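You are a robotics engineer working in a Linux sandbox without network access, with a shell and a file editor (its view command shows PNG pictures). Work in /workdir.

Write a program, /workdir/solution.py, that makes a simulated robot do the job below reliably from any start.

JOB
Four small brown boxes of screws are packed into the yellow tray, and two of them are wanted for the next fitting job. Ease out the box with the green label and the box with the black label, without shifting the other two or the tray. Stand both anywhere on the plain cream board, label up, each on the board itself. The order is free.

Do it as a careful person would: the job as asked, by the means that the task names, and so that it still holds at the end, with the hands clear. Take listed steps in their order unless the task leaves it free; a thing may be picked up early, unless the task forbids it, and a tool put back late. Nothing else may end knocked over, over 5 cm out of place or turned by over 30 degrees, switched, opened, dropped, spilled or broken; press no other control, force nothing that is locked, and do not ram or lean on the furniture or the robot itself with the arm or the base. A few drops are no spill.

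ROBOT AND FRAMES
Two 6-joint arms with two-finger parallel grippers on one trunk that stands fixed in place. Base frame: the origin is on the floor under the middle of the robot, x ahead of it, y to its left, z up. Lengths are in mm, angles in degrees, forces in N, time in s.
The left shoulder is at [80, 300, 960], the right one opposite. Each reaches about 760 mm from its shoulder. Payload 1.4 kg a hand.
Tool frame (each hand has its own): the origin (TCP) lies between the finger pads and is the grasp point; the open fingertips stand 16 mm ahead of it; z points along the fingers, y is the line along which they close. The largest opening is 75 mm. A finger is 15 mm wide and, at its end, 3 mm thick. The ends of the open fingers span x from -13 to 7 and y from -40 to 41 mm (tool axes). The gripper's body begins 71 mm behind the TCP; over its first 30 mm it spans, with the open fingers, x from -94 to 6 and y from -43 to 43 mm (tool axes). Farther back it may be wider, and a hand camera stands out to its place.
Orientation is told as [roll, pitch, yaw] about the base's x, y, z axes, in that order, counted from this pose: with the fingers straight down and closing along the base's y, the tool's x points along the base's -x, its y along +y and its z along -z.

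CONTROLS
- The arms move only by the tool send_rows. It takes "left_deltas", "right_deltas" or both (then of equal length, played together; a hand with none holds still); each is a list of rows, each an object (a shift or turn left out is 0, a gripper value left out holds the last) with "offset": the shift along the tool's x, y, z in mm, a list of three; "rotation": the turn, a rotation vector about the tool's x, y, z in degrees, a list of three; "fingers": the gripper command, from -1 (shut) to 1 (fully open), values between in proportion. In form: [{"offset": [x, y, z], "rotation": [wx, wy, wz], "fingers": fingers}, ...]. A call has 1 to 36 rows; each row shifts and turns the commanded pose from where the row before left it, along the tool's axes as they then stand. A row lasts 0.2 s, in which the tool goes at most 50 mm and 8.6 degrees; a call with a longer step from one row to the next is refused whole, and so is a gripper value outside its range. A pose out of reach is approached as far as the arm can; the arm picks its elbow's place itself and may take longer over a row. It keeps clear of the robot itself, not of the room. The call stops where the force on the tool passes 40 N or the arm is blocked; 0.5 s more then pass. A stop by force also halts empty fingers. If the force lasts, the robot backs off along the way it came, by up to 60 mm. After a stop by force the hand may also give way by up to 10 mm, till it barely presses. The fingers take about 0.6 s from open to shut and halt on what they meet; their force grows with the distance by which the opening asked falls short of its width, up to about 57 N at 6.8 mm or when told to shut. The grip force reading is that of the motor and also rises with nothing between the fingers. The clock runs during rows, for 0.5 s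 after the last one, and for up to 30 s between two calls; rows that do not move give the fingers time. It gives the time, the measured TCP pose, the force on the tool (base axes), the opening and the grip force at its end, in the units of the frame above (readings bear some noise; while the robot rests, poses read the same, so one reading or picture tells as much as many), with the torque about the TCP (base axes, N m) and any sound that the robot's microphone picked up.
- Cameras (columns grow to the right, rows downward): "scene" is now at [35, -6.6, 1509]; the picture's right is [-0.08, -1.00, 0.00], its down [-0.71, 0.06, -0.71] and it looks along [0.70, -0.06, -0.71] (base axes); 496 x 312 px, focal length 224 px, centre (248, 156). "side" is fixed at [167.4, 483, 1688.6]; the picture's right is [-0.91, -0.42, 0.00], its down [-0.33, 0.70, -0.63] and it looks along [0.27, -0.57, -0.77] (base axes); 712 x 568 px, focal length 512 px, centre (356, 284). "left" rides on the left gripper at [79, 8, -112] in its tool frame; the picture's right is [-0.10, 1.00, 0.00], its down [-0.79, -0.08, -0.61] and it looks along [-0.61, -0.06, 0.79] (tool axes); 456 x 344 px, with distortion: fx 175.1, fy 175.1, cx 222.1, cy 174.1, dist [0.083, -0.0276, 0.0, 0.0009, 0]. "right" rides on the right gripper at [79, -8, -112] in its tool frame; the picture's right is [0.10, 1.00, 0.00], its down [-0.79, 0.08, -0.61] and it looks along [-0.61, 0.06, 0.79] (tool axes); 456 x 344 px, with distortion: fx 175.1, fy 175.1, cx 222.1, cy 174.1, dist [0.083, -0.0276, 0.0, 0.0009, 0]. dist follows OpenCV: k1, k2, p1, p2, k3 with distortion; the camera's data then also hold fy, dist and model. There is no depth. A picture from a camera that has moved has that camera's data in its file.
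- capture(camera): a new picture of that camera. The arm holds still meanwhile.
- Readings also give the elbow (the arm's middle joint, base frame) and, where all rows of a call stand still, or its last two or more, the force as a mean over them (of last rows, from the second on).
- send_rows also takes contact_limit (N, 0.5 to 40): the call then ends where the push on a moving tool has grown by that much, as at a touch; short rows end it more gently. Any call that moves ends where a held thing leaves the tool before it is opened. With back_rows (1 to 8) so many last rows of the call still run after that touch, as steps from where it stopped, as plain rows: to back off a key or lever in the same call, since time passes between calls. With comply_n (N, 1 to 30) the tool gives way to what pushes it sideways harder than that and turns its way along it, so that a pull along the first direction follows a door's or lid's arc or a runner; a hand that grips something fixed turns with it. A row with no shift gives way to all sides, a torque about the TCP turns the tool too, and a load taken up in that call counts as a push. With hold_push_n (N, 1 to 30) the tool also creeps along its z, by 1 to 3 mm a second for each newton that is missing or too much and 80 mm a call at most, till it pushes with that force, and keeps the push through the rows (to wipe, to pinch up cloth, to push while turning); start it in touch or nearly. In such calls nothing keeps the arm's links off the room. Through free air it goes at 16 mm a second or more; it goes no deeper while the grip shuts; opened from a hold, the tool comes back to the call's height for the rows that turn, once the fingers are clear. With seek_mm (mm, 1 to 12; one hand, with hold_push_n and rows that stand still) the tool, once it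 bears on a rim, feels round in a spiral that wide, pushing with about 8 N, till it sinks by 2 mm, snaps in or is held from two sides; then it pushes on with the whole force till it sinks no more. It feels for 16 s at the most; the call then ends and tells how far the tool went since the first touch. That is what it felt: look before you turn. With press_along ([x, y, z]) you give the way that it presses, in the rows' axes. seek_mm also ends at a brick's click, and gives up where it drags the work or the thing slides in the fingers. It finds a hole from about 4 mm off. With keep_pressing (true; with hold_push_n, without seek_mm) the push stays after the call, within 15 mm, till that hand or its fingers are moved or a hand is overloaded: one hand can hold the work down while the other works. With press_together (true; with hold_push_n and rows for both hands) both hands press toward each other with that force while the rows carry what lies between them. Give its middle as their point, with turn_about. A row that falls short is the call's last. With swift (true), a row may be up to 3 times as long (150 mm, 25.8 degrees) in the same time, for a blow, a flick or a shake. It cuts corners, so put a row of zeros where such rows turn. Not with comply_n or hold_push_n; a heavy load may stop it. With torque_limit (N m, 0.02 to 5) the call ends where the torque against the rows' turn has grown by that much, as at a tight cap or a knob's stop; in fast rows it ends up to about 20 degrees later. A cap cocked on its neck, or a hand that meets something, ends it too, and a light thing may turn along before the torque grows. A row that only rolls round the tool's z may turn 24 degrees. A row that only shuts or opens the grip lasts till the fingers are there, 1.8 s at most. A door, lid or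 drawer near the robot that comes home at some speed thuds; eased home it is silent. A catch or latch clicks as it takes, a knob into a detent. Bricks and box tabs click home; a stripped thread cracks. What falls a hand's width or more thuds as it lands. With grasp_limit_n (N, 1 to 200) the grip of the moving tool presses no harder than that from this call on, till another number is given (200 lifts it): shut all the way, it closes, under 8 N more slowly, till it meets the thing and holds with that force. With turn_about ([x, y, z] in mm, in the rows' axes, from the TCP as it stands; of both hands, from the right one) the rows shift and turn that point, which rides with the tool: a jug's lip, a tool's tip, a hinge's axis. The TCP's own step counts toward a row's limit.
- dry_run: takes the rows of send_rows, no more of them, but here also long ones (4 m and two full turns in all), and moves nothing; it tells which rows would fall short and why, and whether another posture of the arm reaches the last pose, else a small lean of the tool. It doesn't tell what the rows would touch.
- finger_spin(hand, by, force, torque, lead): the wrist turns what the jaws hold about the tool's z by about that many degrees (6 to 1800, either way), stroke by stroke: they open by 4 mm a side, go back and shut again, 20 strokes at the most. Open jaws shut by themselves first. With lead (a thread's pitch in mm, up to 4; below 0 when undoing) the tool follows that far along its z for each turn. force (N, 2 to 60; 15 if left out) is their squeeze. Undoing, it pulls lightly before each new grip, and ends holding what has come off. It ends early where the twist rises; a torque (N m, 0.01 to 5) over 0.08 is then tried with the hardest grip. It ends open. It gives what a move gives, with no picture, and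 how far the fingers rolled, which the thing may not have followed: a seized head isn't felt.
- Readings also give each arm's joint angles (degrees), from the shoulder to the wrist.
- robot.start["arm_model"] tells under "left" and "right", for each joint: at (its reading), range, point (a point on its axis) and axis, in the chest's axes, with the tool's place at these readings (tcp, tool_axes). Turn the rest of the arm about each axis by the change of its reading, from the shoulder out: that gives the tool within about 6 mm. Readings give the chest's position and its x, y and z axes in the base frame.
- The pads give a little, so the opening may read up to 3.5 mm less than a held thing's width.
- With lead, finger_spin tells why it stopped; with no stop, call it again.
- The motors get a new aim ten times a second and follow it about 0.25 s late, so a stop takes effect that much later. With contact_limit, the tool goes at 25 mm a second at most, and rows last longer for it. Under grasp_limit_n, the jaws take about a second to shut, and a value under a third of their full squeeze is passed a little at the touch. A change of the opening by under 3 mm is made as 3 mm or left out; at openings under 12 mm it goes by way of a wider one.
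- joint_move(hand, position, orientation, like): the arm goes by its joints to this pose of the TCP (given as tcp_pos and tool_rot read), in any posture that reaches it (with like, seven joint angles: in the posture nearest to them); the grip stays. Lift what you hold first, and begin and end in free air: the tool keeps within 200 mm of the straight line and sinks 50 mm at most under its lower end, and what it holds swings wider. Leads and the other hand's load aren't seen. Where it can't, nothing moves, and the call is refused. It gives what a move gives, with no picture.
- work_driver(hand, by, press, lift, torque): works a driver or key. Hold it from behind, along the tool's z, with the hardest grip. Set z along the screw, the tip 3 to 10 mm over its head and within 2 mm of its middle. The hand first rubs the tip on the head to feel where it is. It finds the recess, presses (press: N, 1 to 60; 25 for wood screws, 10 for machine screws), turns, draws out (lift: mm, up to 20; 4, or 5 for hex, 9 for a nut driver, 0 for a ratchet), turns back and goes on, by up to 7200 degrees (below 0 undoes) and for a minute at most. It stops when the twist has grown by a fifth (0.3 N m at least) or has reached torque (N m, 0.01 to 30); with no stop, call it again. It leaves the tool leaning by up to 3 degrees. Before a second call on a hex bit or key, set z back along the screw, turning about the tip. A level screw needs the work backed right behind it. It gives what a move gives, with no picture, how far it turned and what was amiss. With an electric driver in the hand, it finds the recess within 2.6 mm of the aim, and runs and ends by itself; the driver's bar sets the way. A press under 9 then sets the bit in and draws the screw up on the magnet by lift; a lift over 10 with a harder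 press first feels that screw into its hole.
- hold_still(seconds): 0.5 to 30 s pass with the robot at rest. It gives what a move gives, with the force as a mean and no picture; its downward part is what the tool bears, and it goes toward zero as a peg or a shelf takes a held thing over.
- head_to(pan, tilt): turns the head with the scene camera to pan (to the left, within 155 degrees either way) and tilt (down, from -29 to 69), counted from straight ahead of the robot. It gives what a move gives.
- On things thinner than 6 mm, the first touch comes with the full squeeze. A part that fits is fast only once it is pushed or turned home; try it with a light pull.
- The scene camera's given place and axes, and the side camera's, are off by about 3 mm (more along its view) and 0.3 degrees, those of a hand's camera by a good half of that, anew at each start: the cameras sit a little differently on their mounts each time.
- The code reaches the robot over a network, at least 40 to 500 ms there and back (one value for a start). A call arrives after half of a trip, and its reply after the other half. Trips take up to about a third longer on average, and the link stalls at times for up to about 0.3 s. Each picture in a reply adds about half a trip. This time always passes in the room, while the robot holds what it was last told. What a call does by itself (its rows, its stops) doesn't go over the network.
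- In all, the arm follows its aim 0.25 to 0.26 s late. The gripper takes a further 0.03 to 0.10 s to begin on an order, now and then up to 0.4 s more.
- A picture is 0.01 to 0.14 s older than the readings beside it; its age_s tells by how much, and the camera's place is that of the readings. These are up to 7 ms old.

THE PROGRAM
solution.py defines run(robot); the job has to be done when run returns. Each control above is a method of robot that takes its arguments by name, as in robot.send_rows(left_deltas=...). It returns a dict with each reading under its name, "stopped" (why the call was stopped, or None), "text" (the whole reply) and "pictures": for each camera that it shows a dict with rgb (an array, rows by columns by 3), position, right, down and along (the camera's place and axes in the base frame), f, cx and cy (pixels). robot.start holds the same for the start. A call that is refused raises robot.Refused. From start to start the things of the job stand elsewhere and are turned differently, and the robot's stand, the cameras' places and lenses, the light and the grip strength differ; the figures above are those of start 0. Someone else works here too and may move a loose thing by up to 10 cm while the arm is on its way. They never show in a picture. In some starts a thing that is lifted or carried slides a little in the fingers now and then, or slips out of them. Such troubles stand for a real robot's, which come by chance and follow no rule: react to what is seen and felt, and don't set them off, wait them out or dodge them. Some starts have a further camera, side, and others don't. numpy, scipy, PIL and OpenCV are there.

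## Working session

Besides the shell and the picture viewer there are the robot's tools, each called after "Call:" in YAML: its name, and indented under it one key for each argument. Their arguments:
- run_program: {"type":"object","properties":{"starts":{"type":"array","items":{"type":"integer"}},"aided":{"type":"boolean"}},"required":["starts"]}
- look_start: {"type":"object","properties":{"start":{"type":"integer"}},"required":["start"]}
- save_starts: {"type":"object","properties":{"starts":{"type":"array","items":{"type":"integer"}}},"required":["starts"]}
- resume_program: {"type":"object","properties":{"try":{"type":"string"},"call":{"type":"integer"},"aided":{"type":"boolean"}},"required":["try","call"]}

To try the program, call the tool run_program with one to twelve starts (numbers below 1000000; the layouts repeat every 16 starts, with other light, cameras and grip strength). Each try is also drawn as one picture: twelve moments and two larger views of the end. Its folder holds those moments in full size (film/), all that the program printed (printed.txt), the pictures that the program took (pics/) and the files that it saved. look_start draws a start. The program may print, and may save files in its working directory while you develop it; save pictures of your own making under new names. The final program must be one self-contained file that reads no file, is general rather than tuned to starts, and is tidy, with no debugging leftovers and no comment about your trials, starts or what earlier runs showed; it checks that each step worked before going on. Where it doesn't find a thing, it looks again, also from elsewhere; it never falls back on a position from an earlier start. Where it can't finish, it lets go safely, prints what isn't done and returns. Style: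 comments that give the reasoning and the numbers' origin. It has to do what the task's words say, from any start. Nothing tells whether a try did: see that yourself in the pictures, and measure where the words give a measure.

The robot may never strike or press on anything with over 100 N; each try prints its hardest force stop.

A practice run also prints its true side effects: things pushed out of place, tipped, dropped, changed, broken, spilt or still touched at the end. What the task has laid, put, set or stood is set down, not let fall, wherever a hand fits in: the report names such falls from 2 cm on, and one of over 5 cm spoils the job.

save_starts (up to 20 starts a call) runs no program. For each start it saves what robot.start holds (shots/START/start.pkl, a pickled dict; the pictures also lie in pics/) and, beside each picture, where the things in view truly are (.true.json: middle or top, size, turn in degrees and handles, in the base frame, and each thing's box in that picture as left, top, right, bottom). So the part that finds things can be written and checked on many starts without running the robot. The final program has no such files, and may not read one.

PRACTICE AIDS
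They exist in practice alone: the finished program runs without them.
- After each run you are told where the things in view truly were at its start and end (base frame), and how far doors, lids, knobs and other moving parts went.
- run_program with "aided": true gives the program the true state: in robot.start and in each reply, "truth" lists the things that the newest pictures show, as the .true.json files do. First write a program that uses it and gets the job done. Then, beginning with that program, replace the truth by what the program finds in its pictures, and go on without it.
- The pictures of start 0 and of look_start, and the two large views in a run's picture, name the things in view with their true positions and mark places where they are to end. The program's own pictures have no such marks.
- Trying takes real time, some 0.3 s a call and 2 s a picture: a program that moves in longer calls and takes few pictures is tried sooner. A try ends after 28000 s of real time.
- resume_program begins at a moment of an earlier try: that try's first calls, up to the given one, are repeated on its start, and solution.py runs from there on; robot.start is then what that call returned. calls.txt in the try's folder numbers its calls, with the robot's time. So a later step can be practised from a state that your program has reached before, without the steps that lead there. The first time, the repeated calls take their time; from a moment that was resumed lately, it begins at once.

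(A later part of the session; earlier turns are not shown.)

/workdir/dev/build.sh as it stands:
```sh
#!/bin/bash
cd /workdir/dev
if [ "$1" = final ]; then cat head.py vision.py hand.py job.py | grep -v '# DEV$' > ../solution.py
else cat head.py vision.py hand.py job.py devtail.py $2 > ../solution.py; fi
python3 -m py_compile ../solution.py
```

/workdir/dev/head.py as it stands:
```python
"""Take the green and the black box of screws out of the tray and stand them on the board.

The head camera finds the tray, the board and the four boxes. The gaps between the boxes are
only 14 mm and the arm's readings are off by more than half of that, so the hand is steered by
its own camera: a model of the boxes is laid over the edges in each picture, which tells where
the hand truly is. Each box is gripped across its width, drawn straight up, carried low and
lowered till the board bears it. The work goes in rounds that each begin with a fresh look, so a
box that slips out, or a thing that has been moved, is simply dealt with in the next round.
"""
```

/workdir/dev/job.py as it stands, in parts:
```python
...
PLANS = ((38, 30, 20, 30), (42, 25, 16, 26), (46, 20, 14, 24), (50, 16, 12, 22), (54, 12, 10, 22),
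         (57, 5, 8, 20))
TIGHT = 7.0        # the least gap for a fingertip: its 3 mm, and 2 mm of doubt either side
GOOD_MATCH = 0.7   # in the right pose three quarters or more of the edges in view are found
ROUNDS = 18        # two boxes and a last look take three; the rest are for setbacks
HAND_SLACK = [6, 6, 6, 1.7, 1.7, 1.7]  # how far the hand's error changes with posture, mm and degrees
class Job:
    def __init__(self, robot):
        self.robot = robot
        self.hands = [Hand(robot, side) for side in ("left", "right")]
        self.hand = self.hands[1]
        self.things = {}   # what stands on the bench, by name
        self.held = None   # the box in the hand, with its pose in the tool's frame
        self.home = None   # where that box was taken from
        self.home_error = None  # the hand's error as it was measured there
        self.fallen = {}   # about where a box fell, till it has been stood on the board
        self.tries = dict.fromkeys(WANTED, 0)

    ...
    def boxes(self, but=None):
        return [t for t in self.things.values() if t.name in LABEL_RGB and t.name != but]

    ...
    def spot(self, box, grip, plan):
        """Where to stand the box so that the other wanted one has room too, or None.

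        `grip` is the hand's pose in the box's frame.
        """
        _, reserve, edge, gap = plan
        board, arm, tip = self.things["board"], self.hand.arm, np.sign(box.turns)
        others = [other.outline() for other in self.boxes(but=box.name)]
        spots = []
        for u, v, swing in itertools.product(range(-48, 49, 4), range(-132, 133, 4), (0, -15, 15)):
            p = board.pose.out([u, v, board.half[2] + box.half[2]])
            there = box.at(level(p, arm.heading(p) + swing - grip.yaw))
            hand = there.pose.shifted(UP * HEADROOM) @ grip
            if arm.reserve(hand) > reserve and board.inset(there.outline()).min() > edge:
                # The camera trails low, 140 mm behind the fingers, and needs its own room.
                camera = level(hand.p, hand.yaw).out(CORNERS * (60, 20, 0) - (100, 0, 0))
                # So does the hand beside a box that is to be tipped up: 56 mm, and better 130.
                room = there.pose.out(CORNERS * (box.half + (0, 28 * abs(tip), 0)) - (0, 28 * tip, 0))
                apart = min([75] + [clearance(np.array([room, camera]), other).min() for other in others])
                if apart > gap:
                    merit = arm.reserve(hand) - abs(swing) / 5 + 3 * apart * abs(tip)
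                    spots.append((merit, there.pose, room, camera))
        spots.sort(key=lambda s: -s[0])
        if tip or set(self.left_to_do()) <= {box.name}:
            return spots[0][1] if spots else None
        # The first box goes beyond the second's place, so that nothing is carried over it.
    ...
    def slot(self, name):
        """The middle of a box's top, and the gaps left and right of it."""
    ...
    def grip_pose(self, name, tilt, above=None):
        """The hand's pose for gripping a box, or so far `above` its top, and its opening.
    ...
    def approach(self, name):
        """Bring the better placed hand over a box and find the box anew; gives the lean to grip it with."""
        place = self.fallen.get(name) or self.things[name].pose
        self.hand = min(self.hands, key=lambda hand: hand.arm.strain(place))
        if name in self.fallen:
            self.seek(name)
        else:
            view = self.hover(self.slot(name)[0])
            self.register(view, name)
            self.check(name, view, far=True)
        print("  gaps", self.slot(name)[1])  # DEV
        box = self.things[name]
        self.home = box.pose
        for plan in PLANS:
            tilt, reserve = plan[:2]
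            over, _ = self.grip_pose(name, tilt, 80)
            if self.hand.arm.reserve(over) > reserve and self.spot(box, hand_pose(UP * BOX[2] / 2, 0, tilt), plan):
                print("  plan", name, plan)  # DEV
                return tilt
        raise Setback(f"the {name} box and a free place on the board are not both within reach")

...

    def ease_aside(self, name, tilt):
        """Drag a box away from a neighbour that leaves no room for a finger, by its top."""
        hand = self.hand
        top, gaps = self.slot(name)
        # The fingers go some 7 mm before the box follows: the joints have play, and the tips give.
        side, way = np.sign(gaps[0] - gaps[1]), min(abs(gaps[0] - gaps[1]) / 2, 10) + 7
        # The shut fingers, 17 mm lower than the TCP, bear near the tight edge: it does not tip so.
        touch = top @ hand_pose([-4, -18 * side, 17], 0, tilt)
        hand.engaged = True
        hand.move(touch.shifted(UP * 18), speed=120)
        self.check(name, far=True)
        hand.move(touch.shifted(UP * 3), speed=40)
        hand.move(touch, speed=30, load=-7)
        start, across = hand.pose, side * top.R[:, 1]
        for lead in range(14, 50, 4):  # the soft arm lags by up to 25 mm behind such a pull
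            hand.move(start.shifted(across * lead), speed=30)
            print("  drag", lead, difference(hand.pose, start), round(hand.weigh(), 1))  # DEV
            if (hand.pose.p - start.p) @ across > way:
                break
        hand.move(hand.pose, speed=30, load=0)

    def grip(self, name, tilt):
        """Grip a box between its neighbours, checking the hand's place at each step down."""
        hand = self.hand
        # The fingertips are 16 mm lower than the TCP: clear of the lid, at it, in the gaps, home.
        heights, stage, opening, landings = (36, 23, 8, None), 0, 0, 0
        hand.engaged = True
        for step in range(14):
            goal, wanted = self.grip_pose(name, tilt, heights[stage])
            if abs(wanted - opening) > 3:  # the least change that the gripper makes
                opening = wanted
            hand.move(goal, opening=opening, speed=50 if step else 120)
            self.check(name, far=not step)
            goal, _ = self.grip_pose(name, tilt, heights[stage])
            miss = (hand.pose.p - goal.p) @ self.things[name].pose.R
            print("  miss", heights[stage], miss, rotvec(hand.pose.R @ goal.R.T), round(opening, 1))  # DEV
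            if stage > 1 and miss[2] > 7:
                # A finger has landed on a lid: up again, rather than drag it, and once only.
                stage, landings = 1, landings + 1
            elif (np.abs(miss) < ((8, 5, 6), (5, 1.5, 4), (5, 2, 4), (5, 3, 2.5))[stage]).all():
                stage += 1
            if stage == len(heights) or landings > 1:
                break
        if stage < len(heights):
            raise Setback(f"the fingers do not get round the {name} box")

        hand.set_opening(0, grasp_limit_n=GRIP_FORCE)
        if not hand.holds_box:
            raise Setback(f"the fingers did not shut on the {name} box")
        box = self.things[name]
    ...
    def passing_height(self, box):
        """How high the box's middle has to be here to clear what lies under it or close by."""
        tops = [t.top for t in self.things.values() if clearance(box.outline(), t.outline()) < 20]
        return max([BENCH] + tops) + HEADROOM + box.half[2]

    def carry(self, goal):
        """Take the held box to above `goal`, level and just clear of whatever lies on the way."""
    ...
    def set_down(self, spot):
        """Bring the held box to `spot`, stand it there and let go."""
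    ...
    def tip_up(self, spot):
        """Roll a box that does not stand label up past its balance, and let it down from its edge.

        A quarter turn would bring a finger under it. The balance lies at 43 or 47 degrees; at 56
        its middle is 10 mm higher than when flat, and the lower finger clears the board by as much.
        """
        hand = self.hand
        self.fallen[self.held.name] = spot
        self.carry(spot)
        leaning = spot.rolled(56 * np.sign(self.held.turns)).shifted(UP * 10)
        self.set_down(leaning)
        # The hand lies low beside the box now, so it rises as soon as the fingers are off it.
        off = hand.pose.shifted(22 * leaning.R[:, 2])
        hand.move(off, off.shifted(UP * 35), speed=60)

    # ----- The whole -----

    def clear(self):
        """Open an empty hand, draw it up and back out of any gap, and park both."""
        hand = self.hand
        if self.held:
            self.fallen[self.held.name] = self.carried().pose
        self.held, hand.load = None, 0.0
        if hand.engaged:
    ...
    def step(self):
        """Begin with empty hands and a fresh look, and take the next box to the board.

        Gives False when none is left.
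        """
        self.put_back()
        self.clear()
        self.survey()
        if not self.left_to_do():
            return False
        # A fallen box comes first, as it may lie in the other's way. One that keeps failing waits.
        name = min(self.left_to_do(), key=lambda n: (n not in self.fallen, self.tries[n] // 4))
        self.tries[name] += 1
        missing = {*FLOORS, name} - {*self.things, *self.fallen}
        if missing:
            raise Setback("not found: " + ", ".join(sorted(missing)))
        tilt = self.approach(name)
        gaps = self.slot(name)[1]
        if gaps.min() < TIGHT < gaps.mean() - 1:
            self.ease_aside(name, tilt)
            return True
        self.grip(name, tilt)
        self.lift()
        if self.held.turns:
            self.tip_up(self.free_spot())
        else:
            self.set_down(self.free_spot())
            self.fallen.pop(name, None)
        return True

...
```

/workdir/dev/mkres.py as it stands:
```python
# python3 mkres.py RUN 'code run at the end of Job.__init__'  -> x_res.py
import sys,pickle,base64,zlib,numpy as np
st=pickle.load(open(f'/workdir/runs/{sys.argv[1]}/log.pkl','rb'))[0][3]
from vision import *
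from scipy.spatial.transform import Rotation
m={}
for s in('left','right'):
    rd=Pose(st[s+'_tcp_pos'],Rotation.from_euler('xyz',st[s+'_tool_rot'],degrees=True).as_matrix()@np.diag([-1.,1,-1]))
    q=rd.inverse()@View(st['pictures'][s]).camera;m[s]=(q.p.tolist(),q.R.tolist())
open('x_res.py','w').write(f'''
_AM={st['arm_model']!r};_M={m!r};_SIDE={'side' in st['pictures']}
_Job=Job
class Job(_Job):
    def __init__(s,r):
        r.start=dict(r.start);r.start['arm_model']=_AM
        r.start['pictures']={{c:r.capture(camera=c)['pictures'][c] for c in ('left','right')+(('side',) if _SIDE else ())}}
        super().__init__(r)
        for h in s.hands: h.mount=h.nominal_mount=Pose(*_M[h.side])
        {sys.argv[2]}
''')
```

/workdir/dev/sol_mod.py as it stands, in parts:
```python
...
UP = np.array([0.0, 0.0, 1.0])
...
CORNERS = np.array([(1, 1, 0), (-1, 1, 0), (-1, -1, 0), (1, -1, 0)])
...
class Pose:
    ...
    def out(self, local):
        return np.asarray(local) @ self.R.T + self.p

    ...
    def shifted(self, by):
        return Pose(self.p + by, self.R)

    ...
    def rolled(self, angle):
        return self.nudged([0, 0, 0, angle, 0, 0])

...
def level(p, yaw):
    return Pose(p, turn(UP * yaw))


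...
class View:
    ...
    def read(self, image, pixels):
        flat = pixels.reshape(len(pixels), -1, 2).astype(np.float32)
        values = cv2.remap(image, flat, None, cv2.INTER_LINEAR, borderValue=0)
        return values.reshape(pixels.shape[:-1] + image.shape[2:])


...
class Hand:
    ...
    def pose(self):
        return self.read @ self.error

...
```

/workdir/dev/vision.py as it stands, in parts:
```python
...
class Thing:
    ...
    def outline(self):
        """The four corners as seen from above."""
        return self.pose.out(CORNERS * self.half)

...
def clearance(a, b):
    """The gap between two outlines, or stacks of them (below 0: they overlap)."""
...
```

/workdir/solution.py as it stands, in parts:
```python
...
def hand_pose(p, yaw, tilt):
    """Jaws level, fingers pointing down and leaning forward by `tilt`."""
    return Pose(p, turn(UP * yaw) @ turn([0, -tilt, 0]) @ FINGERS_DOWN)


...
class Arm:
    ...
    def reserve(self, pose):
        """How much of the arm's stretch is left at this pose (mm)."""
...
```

```bash
cd /workdir/dev && python3 - <<'E'
s=open('job.py').read()
# 1. tip_up: plain withdrawal
old=s[s.index("        hand = self.hand\n        self.fallen[self.held.name] = spot\n"):s.index("    # ----- The whole -----")]
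new='''        self.fallen[self.held.name] = spot
        self.carry(spot)
        self.set_down(spot.rolled(56 * np.sign(self.held.turns)).shifted(UP * 10))

'''
s=s.replace(old,new)
# 2. footprint of the rolled hand
s=s.replace("range(-132, 133, 4), (0, -15, 15)):","range(-132, 133, 4), swings):")
s=s.replace('''        spots = []
        for u, v, swing''','''        spots, swings = [], (0, -15, 15) + (-30, 30) * bool(tip)
        for u, v, swing''')
s=s.replace('''                camera = level(hand.p, hand.yaw).out(CORNERS * (60, 20, 0) - (100, 0, 0))
                # So does the hand beside a box that is to be tipped up: 56 mm, and better 130.
''','''                # Tipping a box up swings it 120 mm sideways, and the fingers by 56 mm.
                camera = level(hand.p, hand.yaw).out(CORNERS * (60, 20 + 60 * abs(tip), 0) - (100, 60 * tip, 0))
''')
open('job.py','w').write(s)
E
./build.sh final; cp ../solution.py sol_mod.py; timeout 550 python3 t31.py
```

```text
1000 [512. 106.] g+1 t46 y80 lim39 e0 cl66 | g-1 t38 y-3 lim-10 e1 cl157 | b+1 t50 y-12 lim44 e0 cl27 | b-1 t54 y187 lim37 e0 cl50 1.9s
1001 [410. 104.] g+1 t38 y94 lim35 e0 cl77 | g-1 t38 y3 lim27 e0 cl161 | b+1 t38 y-6 lim41 e0 cl33 | b-1 t50 y209 lim12 e0 cl76 2.1s
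1002 [489. 197.] g+1 t46 y89 lim42 e0 cl30 | g-1 t42 y93 lim32 e0 cl134 | b+1 none | b-1 none 1.9s
1003 [541. 100.] g+1 t50 y80 lim42 e0 cl64 | g-1 t42 y-4 lim13 e0 cl140 | b+1 none | b-1 t57 y172 lim12 e86 cl64 2.3s
1004 [444. 107.] g+1 t38 y28 lim39 e0 cl46 | g-1 t38 y8 lim28 e0 cl196 | b+1 t38 y-5 lim40 e0 cl43 | b-1 t54 y216 lim12 e21 cl60 2.6s
1005 [507. 117.] g+1 t42 y-3 lim42 e0 cl28 | g-1 t38 y17 lim30 e0 cl148 | b+1 t42 y-3 lim42 e0 cl28 | b-1 t57 y213 lim29 e0 cl34 2.5s
1006 [487. 209.] g+1 t46 y94 lim42 e0 cl32 | g-1 t46 y106 lim34 e0 cl136 | b+1 t50 y89 lim50 e0 cl31 | b-1 none 1.8s
1007 [503.  99.] g+1 t38 y-1 lim34 e0 cl27 | g-1 t38 y3 lim29 e0 cl144 | b+1 t50 y-13 lim42 e0 cl33 | b-1 t57 y207 lim12 e108 cl70 2.8s
1008 [519. 114.] g+1 t46 y73 lim39 e0 cl62 | g-1 t42 y-3 lim15 e0 cl151 | b+1 t54 y-12 lim41 e0 cl31 | b-1 t57 y197 lim12 e84 cl65 2.4s
1009 [425. 113.] g+1 t38 y94 lim32 e0 cl75 | g-1 t38 y14 lim27 e0 cl165 | b+1 t38 y1 lim41 e0 cl30 | b-1 t54 y222 lim-23 e0 cl52 2.7s
1010 [419. 167.] g+1 t38 y59 lim38 e0 cl33 | g-1 t38 y67 lim29 e0 cl158 | b+1 t42 y51 lim44 e0 cl32 | b-1 none 2.9s
1011 [593. 110.] g+1 t54 y82 lim37 e0 cl56 | g-1 t46 y-6 lim8 e13 cl136 | b+1 none | b-1 none 1.7s
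1012 [531.  99.] g+1 t46 y59 lim39 e0 cl55 | g-1 t42 y-1 lim12 e0 cl147 | b+1 none | b-1 t57 y183 lim12 e69 cl65 2.4s
1013 [488. 210.] g+1 t46 y95 lim42 e0 cl32 | g-1 t46 y107 lim34 e0 cl136 | b+1 t50 y95 lim50 e0 cl31 | b-1 none 1.8s
1014 [451. 157.] g+1 t42 y105 lim36 e0 cl51 | g-1 t38 y53 lim-25 e0 cl159 | b+1 t57 y37 lim34 e0 cl33 | b-1 none 2.6s
1015 [530. 158.] g+1 t54 y128 lim38 e0 cl62 | g-1 t46 y49 lim12 e0 cl128 | b+1 none | b-1 none 1.8s
```

```bash
cd /workdir/dev && python3 - <<'E'
s=open('job.py').read()
s=s.replace('''    def ease_aside(self, name, tilt):
        """Drag a box away from a neighbour that leaves no room for a finger, by its top."""
        hand = self.hand
        top, gaps = self.slot(name)
''','''    def ease_aside(self, name):
        """Drag a box away from a neighbour that leaves no room for a finger, by its top."""
        hand = self.hand
        top, gaps = self.slot(name)
        tilt = next((t for t in (26, 32) if hand.arm.reserve(top @ hand_pose(UP * 35, 0, t)) > 8), 38)
''')
s=s.replace("self.ease_aside(name, tilt)","self.ease_aside(name)")
open('job.py','w').write(s)
E
sed -n 20,32p ../runs/021_start1018/calls.txt | cut -c1-150
python3 mkres.py 021_start1018 "s.fallen={'green':level([540,-140,930],0)}" && ./build.sh dev x_res.py && sed -i 's/^ROUNDS = 18 /ROUNDS = 7 /' ../solution.py
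```

```text
20 40.2 s send_rows
21 42.9 s send_rows
22 43.3 s capture
23 46.8 s send_rows
24 50.8 s send_rows
25 53.3 s send_rows
26 57.2 s send_rows
27 58.5 s head_to
28 58.8 s capture
29 68.7 s send_rows
30 69.0 s capture
31 93.7 s send_rows
32 94.0 s capture
```

Call:
resume_program:
  try: "021_start1018"
  call: 26
  aided: true

```text
start 1018: the program ran to its end; ended at 441 s after 177 calls; force stops 0; side effects: none; picture: runs/022_start1018/film.png
truly, at the start (base frame, mm): box of three and a half by sixteen screws middle [530.0, -123.0, 930.0], turned 180.0 degrees; cream panel offcut middle [489.0, 197.0, 909.0], turned 0.0 degrees; box of five by seventy screws middle [530.0, -197.0, 930.0], turned 180.0 degrees; box of four by thirty screws middle [530.0, -271.0, 930.0], turned 180.0 degrees; parts tray middle [530.0, -160.0, 917.0], turned 90.0 degrees; box of four by forty screws middle [530.0, -49.0, 930.0], turned -180.0 degrees; dowelled frame middle [470.0, -621.0, 915.0], turned -90.0 degrees; abrasives drawer middle [589.0, 486.0, 782.0], slid to 0.0 (shut 0.0, open 336.0); edging drawer middle [589.0, -47.0, 782.0], slid to 0.0 (shut 0.0, open 336.0); open-ended spanner middle [585.0, -571.0, 902.0], turned -86.0 degrees; disc sander switch middle [657.0, 70.0, 917.0], turned to -8.0 degrees (shut -8.0, open 8.0)
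truly, at the end (base frame, mm): box of three and a half by sixteen screws middle [471.0, 183.0, 945.0], turned -131.0 degrees; cream panel offcut middle [489.0, 197.0, 909.0], turned 0.0 degrees; box of five by seventy screws middle [505.0, 90.0, 945.0], turned -155.0 degrees; dowelled frame middle [470.0, -621.0, 915.0], turned -90.0 degrees; box of four by thirty screws middle [530.0, -270.0, 930.0], turned -180.0 degrees; frame stile middle [470.0, -734.0, 915.0], slid to 0.0 (shut 0.0, open 12.0); open-ended spanner middle [585.0, -571.0, 902.0], turned -86.0 degrees; abrasives drawer middle [589.0, 486.0, 782.0], slid to 0.0 (shut 0.0, open 336.0); parts tray middle [530.0, -159.0, 917.0], turned 90.0 degrees
truly, parts that move: abrasives drawer slides from 0 (shut) to 336 (open) mm: 0 at the start, 0 to 0 on the way, 0 at the end; edging drawer slides from 0 (shut) to 336 (open) mm: 0 at the start, 0 to 0 on the way, 0 at the end; disc sander switch turns from -8 (shut) to 8 (open) degrees: -8 at the start, -8 to -8 on the way, -8 at the end; frame stile slides from 0 (shut) to 12 (open) mm: 0 at the start, 0 to 0 on the way, 0 at the end; edging iron dial turns from 0 (shut) to 120 (open) degrees: 0 at the start, 0 to 0 on the way, 0 at the end; disc sander disc turns from 0 (shut) to 360 (open) degrees: -0 at the start, -0 to -0 on the way, -0 at the end; worktop bolt nut turns from 0 (shut) to 1080 (open) degrees: -0 at the start, -0 to -0 on the way, -0 at the end; hinge borer switch turns from -8 (shut) to 8 (open) degrees: -8 at the start, -8 to -8 on the way, -8 at the end
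Setback: stopped in row 5 (right hand): the held thing left the tool
Setback: the green box is no longer where it was seen
Setback: stopped in row 5 (right hand): the held thing left the tool
Done: both boxes stand on the board.
```

```bash
cd /workdir/dev && grep -n "drag\|gaps\|Setback\|plan\|TRUTH\|spot" ../runs/022_start1018/dev.txt | cut -c1-150 | head -70
```

```text
1:   TRUTH green [532.0, -140.0, 933.0] -180 90
2:   TRUTH board [489.0, 197.0, 909.0] 0 0
3:   TRUTH black [530.0, -197.0, 930.0] -180 0
4:   TRUTH blue [530.0, -271.0, 930.0] -180 0
5:   TRUTH tray [530.0, -160.0, 917.0] 90 0
10:   TRUTH purple [530.0, -49.0, 930.0] -180 0
15:  gaps [30.   2.7]
16:  plan green (46, 20, 14, 24)
22:  drag 14 [-0.3  2.  -1.1 -2.2  0.6 -0.5] -7.0
24:   TRUTH green [532.0, -139.0, 933.0] -180 90
25:  drag 18 [ 0.1  2.4 -0.9 -2.3  0.8 -0.7] -6.0
27:  drag 22 [-0.   3.2 -1.1 -3.2  1.2 -1.1] -5.2
29:  drag 26 [-0.3  3.6 -0.8 -3.4  0.6 -1.4] -7.3
31:   TRUTH green [532.0, -132.0, 933.0] -180 90
32:   TRUTH purple [530.0, -48.0, 930.0] -180 0
33:  drag 30 [ 0.7  9.9 -0.6 -3.5  0.9 -1.3] -5.7
35:  drag 34 [ 0.4 10.7 -0.5 -3.6  0.6 -1.4] -7.1
37:   TRUTH green [533.0, -122.0, 933.0] -180 90
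38:  drag 38 [ 0.9 20.5 -0.5 -3.2  0.6 -1.2] -6.1
49:  gaps [17.4 19.1]
50:  plan green (46, 20, 14, 24)
73:   TRUTH green [533.0, -123.0, 933.0] -179 90
77:   TRUTH green [533.0, -122.0, 936.0] -179 90
80:   TRUTH green [534.0, -122.0, 939.0] -179 90
83:   TRUTH green [539.0, -118.0, 933.0] -178 90
84:Setback: stopped in row 5 (right hand): the held thing left the tool; the commanded pose is now the measured one
94:  gaps [11.  20.4]
95:  plan green (46, 20, 14, 24)
107:Setback: the green box is no longer where it was seen
117:  gaps [14.1 22. ]
118:  plan green (46, 20, 14, 24)
135:   TRUTH green [540.0, -118.0, 933.0] -178 90
139:   TRUTH green [539.0, -120.0, 936.0] -179 90
142:   TRUTH green [544.0, -118.0, 940.0] -179 90
145:   TRUTH green [543.0, -117.0, 1018.0] -178 91
150:  spot [483.4 107.3 948. ] 44 reserve 51
152:   TRUTH green [480.0, 98.0, 963.0] -138 90
154:   TRUTH green [486.0, 102.0, 962.0] -137 34
155:   TRUTH green [486.0, 102.0, 961.0] -137 34
161:   TRUTH green [483.0, 109.0, 964.0] -139 33
167:   TRUTH green [483.0, 108.0, 961.0] -139 33
173:   TRUTH green [482.0, 108.0, 959.0] -139 33
179:   TRUTH green [482.0, 108.0, 957.0] -139 33
182:   TRUTH green [482.0, 108.0, 957.0] -140 33
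184:   TRUTH green [478.0, 113.0, 955.0] -139 23
186:   TRUTH green [466.0, 118.0, 945.0] -133 0
195:  gaps [30. 30.]
196:  plan green (54, 12, 10, 22)
213:   TRUTH green [467.0, 117.0, 946.0] -133 0
217:   TRUTH green [467.0, 117.0, 950.0] -133 0
220:   TRUTH green [469.0, 119.0, 968.0] -133 0
222:   TRUTH green [469.0, 119.0, 969.0] -133 0
226:  spot [474.3 182.9 945.5] 49 reserve 35
228:   TRUTH green [468.0, 176.0, 969.0] -130 0
234:   TRUTH green [470.0, 182.0, 946.0] -131 0
240:   TRUTH green [470.0, 183.0, 946.0] -131 0
243:   TRUTH green [471.0, 183.0, 946.0] -131 0
245:   TRUTH green [471.0, 183.0, 945.0] -131 0
254:  gaps [30.  13.6]
255:  plan black (46, 20, 14, 24)
272:   TRUTH black [529.0, -197.0, 931.0] -180 0
275:   TRUTH black [529.0, -197.0, 931.0] -180 1
278:   TRUTH black [529.0, -198.0, 931.0] -180 1
281:   TRUTH black [533.0, -196.0, 935.0] -180 1
284:   TRUTH black [534.0, -198.0, 930.0] -180 0
285:   TRUTH blue [530.0, -270.0, 930.0] -180 0
286:   TRUTH tray [530.0, -159.0, 917.0] 90 0
287:Setback: stopped in row 5 (right hand): the held thing left the tool; the commanded pose is now the measured one
298:  gaps [30.  13.6]
299:  plan black (50, 16, 12, 22)
```

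```bash
cd /workdir/dev && sed -n '17,21p;70,84p;98,108p;266,287p' ../runs/022_start1018/dev.txt | cut -c1-220
```

```text
[8] t=79.2 r 4 rows [527.3, -157.1, 997.7] [2.1, -26.9, -5.2] F [0.3, 2.7, 2.2] gap 0.0 0.0 
 #3 far err [12.  -2.9 -3.8] [-1.1  2.1  4.7] step [ 4.5 -0.7 -3.7  0.7  0.9  0.6] tray:0.96/24 blue:0.89/54 purple:0.94/57 black:0.94/49 green:0.94/43
[10] t=82.4 r 3 rows [523.3, -156.0, 983.6] [1.2, -27.4, -5.3] F [4.2, 1.4, 3.3] gap 0.0 0.0 
[11] t=85.1 r 9 rows [522.0, -155.5, 980.8] [1.0, -28.0, -5.4] F [2.7, 0.4, 5.4] gap 0.0 0.2 
[12] t=86.7 r 4 rows [521.8, -153.3, 979.7] [-1.5, -27.6, -4.7] F [-9.0, -6.3, 4.3] gap 0.0 0.1 
 #12 look err [11.5 -3.6 -5.2] [-3.1  1.1  4.6] step [-0.3 -0.  -0.   0.1 -0.1 -0.1] tray:0.54/5 blue:0.83/12 purple:0.94/32 black:0.95/44 green:0.97/32
  miss None [ 0.4 -0.8 -1.4] [-0.1  0.2  0.2] 58.0
[40] t=145.7 r 2 rows [524.3, -120.6, 959.3] [4.6, -46.7, -6.4] F [-0.6, 0.8, 1.0] gap 53.6 21.7 
   TRUTH green [533.0, -123.0, 933.0] -179 90
 #13 look err [11.7 -3.2 -5.4] [-3.1  1.1  4.6] step [ 0.1  0.3 -0.2  0.   0.1 -0. ] tray:0.70/7 blue:0.83/12 purple:0.95/32 black:0.92/45 green:0.89/32
  held [12.3 -0.5 16.9] [   0.1 -134.3   -0. ]
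[42] t=148.1 r 4 rows [524.8, -120.0, 963.2] [4.8, -46.8, -6.7] F [-3.6, -0.8, -5.3] gap 53.6 22.4 
   TRUTH green [533.0, -122.0, 936.0] -179 90
  lift miss [ 0.7  0.3  4.1  0.2 -0.1 -0.1] load 2.5 2.3
[43] t=149.5 r 3 rows [526.2, -120.1, 966.3] [4.9, -47.1, -6.7] F [0.3, 0.2, -5.0] gap 53.6 22.6 
   TRUTH green [534.0, -122.0, 939.0] -179 90
  lift miss [ 2.1  0.2  7.3  0.2 -0.4 -0. ] load 4.0 3.6
[44] t=152.3 r 9 rows [537.1, -116.7, 1024.3] [8.2, -51.2, -9.5] F [2.1, 0.9, 0.2] gap 6.0 0.1 STOP stopped in row 5 (right hand): the held thing left the tool; the commanded pose is now the measured one
   TRUTH green [539.0, -118.0, 933.0] -178 90
Setback: stopped in row 5 (right hand): the held thing left the tool; the commanded pose is now the measured one
  miss 36 [-2.2  1.8 -9.3] [-0.4  0.6  0.3] 68.5
[53] t=186.1 r 2 rows [537.3, -117.0, 994.3] [4.4, -47.0, -5.5] F [-1.4, 0.4, -3.0] gap 68.8 0.0 
 #17 look err [11.2 -1.7 -5.8] [-3.2  2.4  4.9] step [ 0.8  1.8 -0.7 -0.   0.7  0.7] blue:0.88/19 purple:0.90/58 black:0.84/54 green:0.74/31
  miss 36 [-1.4  0.9 -5.9] [-0.3  1.4  0.6] 68.5
[55] t=188.1 r 2 rows [537.5, -117.3, 984.9] [4.9, -47.9, -6.1] F [4.7, 2.2, 1.5] gap 68.8 0.0 
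 #18 look err [11.3 -3.  -6. ] [-3.2  2.2  5. ] step [ 0.1 -1.3 -0.4  0.  -0.2  0.1] blue:0.91/17 purple:0.91/59 black:0.87/52 green:0.65/31
  miss 23 [-1.5 -0.4 -2.2] [0.1 0.1 0.6] 68.5
[57] t=190.2 r 3 rows [538.3, -117.0, 970.4] [4.1, -47.6, -6.2] F [-3.3, -1.5, -0.1] gap 68.8 0.2 
 #19 look err [12.3 -4.7 -5.3] [-3.2  2.3  5. ] step [ 1.  -1.5  0.8 -0.   0.  -0. ] blue:1.00/12 purple:0.88/56 black:0.84/48 green:0.37/30
Setback: the green box is no longer where it was seen
[59] t=193.2 r 8 rows [459.4, -120.3, 1039.9] [3.8, -47.3, -5.9] F [2.4, -0.6, 0.1] gap 68.8 0.0 
 #57 look err [11.5 -2.9 -3.7] [-2.6  1.1  3.8] step [ 0.1  0.8  0.2 -0.1 -0.9 -0.1] tray:0.72/9 blue:0.82/35 purple:0.81/30 black:0.97/33
  miss None [-0.8  0.6 -1.6] [ 0.1 -0.6  0.1] 63.0
[135] t=358.0 r 2 rows [520.8, -195.4, 953.6] [4.1, -47.6, -6.6] F [-0.2, 0.9, 2.2] gap 59.2 23.1 
 #58 look err [11.2 -3.1 -3.3] [-2.6  1.1  3.9] step [-0.3 -0.2  0.3  0.1 -0.   0.1] tray:0.56/9 blue:0.83/36 purple:0.77/30 black:0.98/32
  held [10.4 -0.2 17.2] [   0.2 -133.4   -0.3]
[137] t=360.2 r 4 rows [519.9, -195.4, 955.7] [4.0, -47.4, -6.5] F [2.4, 1.3, -3.9] gap 59.2 23.8 
   TRUTH black [529.0, -197.0, 931.0] -180 0
  lift miss [-0.9 -0.1  2.5 -0.1  0.2  0. ] load 2.5 2.3
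[138] t=361.6 r 3 rows [520.1, -196.0, 956.0] [4.2, -47.2, -6.7] F [-3.1, 0.2, -7.9] gap 59.2 23.4 
   TRUTH black [529.0, -197.0, 931.0] -180 1
  lift miss [-0.7 -0.7  2.7  0.1  0.4 -0. ] load 4.0 4.2
[139] t=363.1 r 3 rows [520.1, -194.6, 957.0] [4.1, -47.3, -6.4] F [-1.5, -1.1, -8.3] gap 59.2 23.8 
   TRUTH black [529.0, -198.0, 931.0] -180 1
  lift miss [-0.7  0.7  3.8  0.   0.3  0.2] load 5.5 6.6
[140] t=364.5 r 3 rows [524.6, -195.1, 960.8] [4.9, -48.6, -7.3] F [3.9, 1.8, -4.8] gap 59.2 23.3 
   TRUTH black [533.0, -196.0, 935.0] -180 1
  lift miss [ 3.9  0.2  7.8  0.4 -1.1 -0.1] load 7.0 6.6
[141] t=366.5 r 9 rows [542.2, -191.5, 1045.1] [10.5, -57.0, -12.4] F [0.9, 0.3, 2.0] gap 39.6 0.0 STOP stopped in row 5 (right hand): the held thing left the tool; the commanded pose is now the measured one
   TRUTH black [534.0, -198.0, 930.0] -180 0
   TRUTH blue [530.0, -270.0, 930.0] -180 0
   TRUTH tray [530.0, -159.0, 917.0] 90 0
Setback: stopped in row 5 (right hand): the held thing left the tool; the commanded pose is now the measured one
```

```bash
cd /workdir/dev && python3 - <<'E'
s=open('job.py').read()
s=s.replace('''        tilt = next((t for t in (26, 32)''','''        # Only fairly upright fingers bear with their pads; at a lean of 45 degrees they just slide.
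        tilt = next((t for t in (26, 32)''')
s=s.replace('''            over, _ = self.grip_pose(name, tilt, 80)
''','''            over, _ = self.grip_pose(name, tilt, rise)
''')
s=s.replace('''        self.home = box.pose
        for plan in PLANS:''','''        self.home, rise = box.pose, max(STEPS_DOWN[0], self.passing_height(box) - box.pose.p[2])
        for plan in PLANS:''')
s=s.replace('''        tops = [t.top for t in self.things.values() if clearance(box.outline(), t.outline()) < 20]
''','''        tops = [t.top for t in self.things.values()
                if t.name != box.name and clearance(box.outline(), t.outline()) < 20]
''')
s=s.replace('''        # The fingertips are 16 mm lower than the TCP: clear of the lid, at it, in the gaps, home.
        heights, stage, opening, landings = (36, 23, 8, None), 0, 0, 0
''','''        stage, opening, landings = 0, 0, 0
''')
s=s.replace("heights[stage]","STEPS_DOWN[stage]").replace("len(heights)","len(STEPS_DOWN)")
s=s.replace('''TIGHT = 7.0 ''','''# The TCP's heights over a lid. The fingertips are 16 mm lower: clear of it, at it, in the gaps, home.
STEPS_DOWN = (36, 23, 8, None)
TIGHT = 7.0 ''')
open('job.py','w').write(s)
open('head.py','w').write('''"""Take the green and the black box of screws out of the tray and stand them on the board.

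The head camera finds the tray, the board and the four boxes. The gaps between the boxes are
only 14 mm and the arm's readings are off by more than half of that, so the hand is steered by
its own camera: a model of the boxes is laid over the edges in each picture, which tells where
the hand truly is. Each box is gripped across its width, drawn straight up, carried low and
lowered till the board bears it. The work goes in rounds that each begin with a fresh look, so a
thing that has been moved is simply dealt with in the next round. A box that slips out is sought
where it fell, tipped label up on the board if it has rolled over, and then set down properly.
"""
''')
E
diff job_v7.py job.py; ./build.sh dev x_drop.py; python3 - <<'E'
import sys
sys.path.insert(0,'/workdir/dev')
E
```

```text
12a13,14
> # The TCP's heights over a lid. The fingertips are 16 mm lower: clear of it, at it, in the gaps, home.
> STEPS_DOWN = (36, 23, 8, None)
158,159c160,161
<         spots = []
<         for u, v, swing in itertools.product(range(-48, 49, 4), range(-132, 133, 4), (0, -15, 15)):
---
>         spots, swings = [], (0, -15, 15) + (-30, 30) * bool(tip)
>         for u, v, swing in itertools.product(range(-48, 49, 4), range(-132, 133, 4), swings):
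165,166c167,168
<                 camera = level(hand.p, hand.yaw).out(CORNERS * (60, 20, 0) - (100, 0, 0))
<                 # So does the hand beside a box that is to be tipped up: 56 mm, and better 130.
---
>                 # Tipping a box up swings it 120 mm sideways, and the fingers by 56 mm.
>                 camera = level(hand.p, hand.yaw).out(CORNERS * (60, 20 + 60 * abs(tip), 0) - (100, 60 * tip, 0))
269c271
<         self.home = box.pose
---
>         self.home, rise = box.pose, max(STEPS_DOWN[0], self.passing_height(box) - box.pose.p[2])
272c274
<             over, _ = self.grip_pose(name, tilt, 80)
---
>             over, _ = self.grip_pose(name, tilt, rise)
283c285
<     def ease_aside(self, name, tilt):
---
>     def ease_aside(self, name):
286a289,290
>         # Only fairly upright fingers bear with their pads; at a lean of 45 degrees they just slide.
>         tilt = next((t for t in (26, 32) if hand.arm.reserve(top @ hand_pose(UP * 35, 0, t)) > 8), 38)
307,308c311
<         # The fingertips are 16 mm lower than the TCP: clear of the lid, at it, in the gaps, home.
<         heights, stage, opening, landings = (36, 23, 8, None), 0, 0, 0
---
>         stage, opening, landings = 0, 0, 0
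311c314
<             goal, wanted = self.grip_pose(name, tilt, heights[stage])
---
>             goal, wanted = self.grip_pose(name, tilt, STEPS_DOWN[stage])
316c319
<             goal, _ = self.grip_pose(name, tilt, heights[stage])
---
>             goal, _ = self.grip_pose(name, tilt, STEPS_DOWN[stage])
318c321
<             print("  miss", heights[stage], miss, rotvec(hand.pose.R @ goal.R.T), round(opening, 1))  # DEV
---
>             print("  miss", STEPS_DOWN[stage], miss, rotvec(hand.pose.R @ goal.R.T), round(opening, 1))  # DEV
324c327
<             if stage == len(heights) or landings > 1:
---
>             if stage == len(STEPS_DOWN) or landings > 1:
326c329
<         if stage < len(heights):
---
>         if stage < len(STEPS_DOWN):
361c364,365
<         tops = [t.top for t in self.things.values() if clearance(box.outline(), t.outline()) < 20]
---
>         tops = [t.top for t in self.things.values()
>                 if t.name != box.name and clearance(box.outline(), t.outline()) < 20]
432d435
<         hand = self.hand
435,439c438
<         leaning = spot.rolled(56 * np.sign(self.held.turns)).shifted(UP * 10)
<         self.set_down(leaning)
<         # The hand lies low beside the box now, so it rises as soon as the fingers are off it.
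<         off = hand.pose.shifted(22 * leaning.R[:, 2])
<         hand.move(off, off.shifted(UP * 35), speed=60)
---
>         self.set_down(spot.rolled(56 * np.sign(self.held.turns)).shifted(UP * 10))
494c493
<             self.ease_aside(name, tilt)
---
>             self.ease_aside(name)
```

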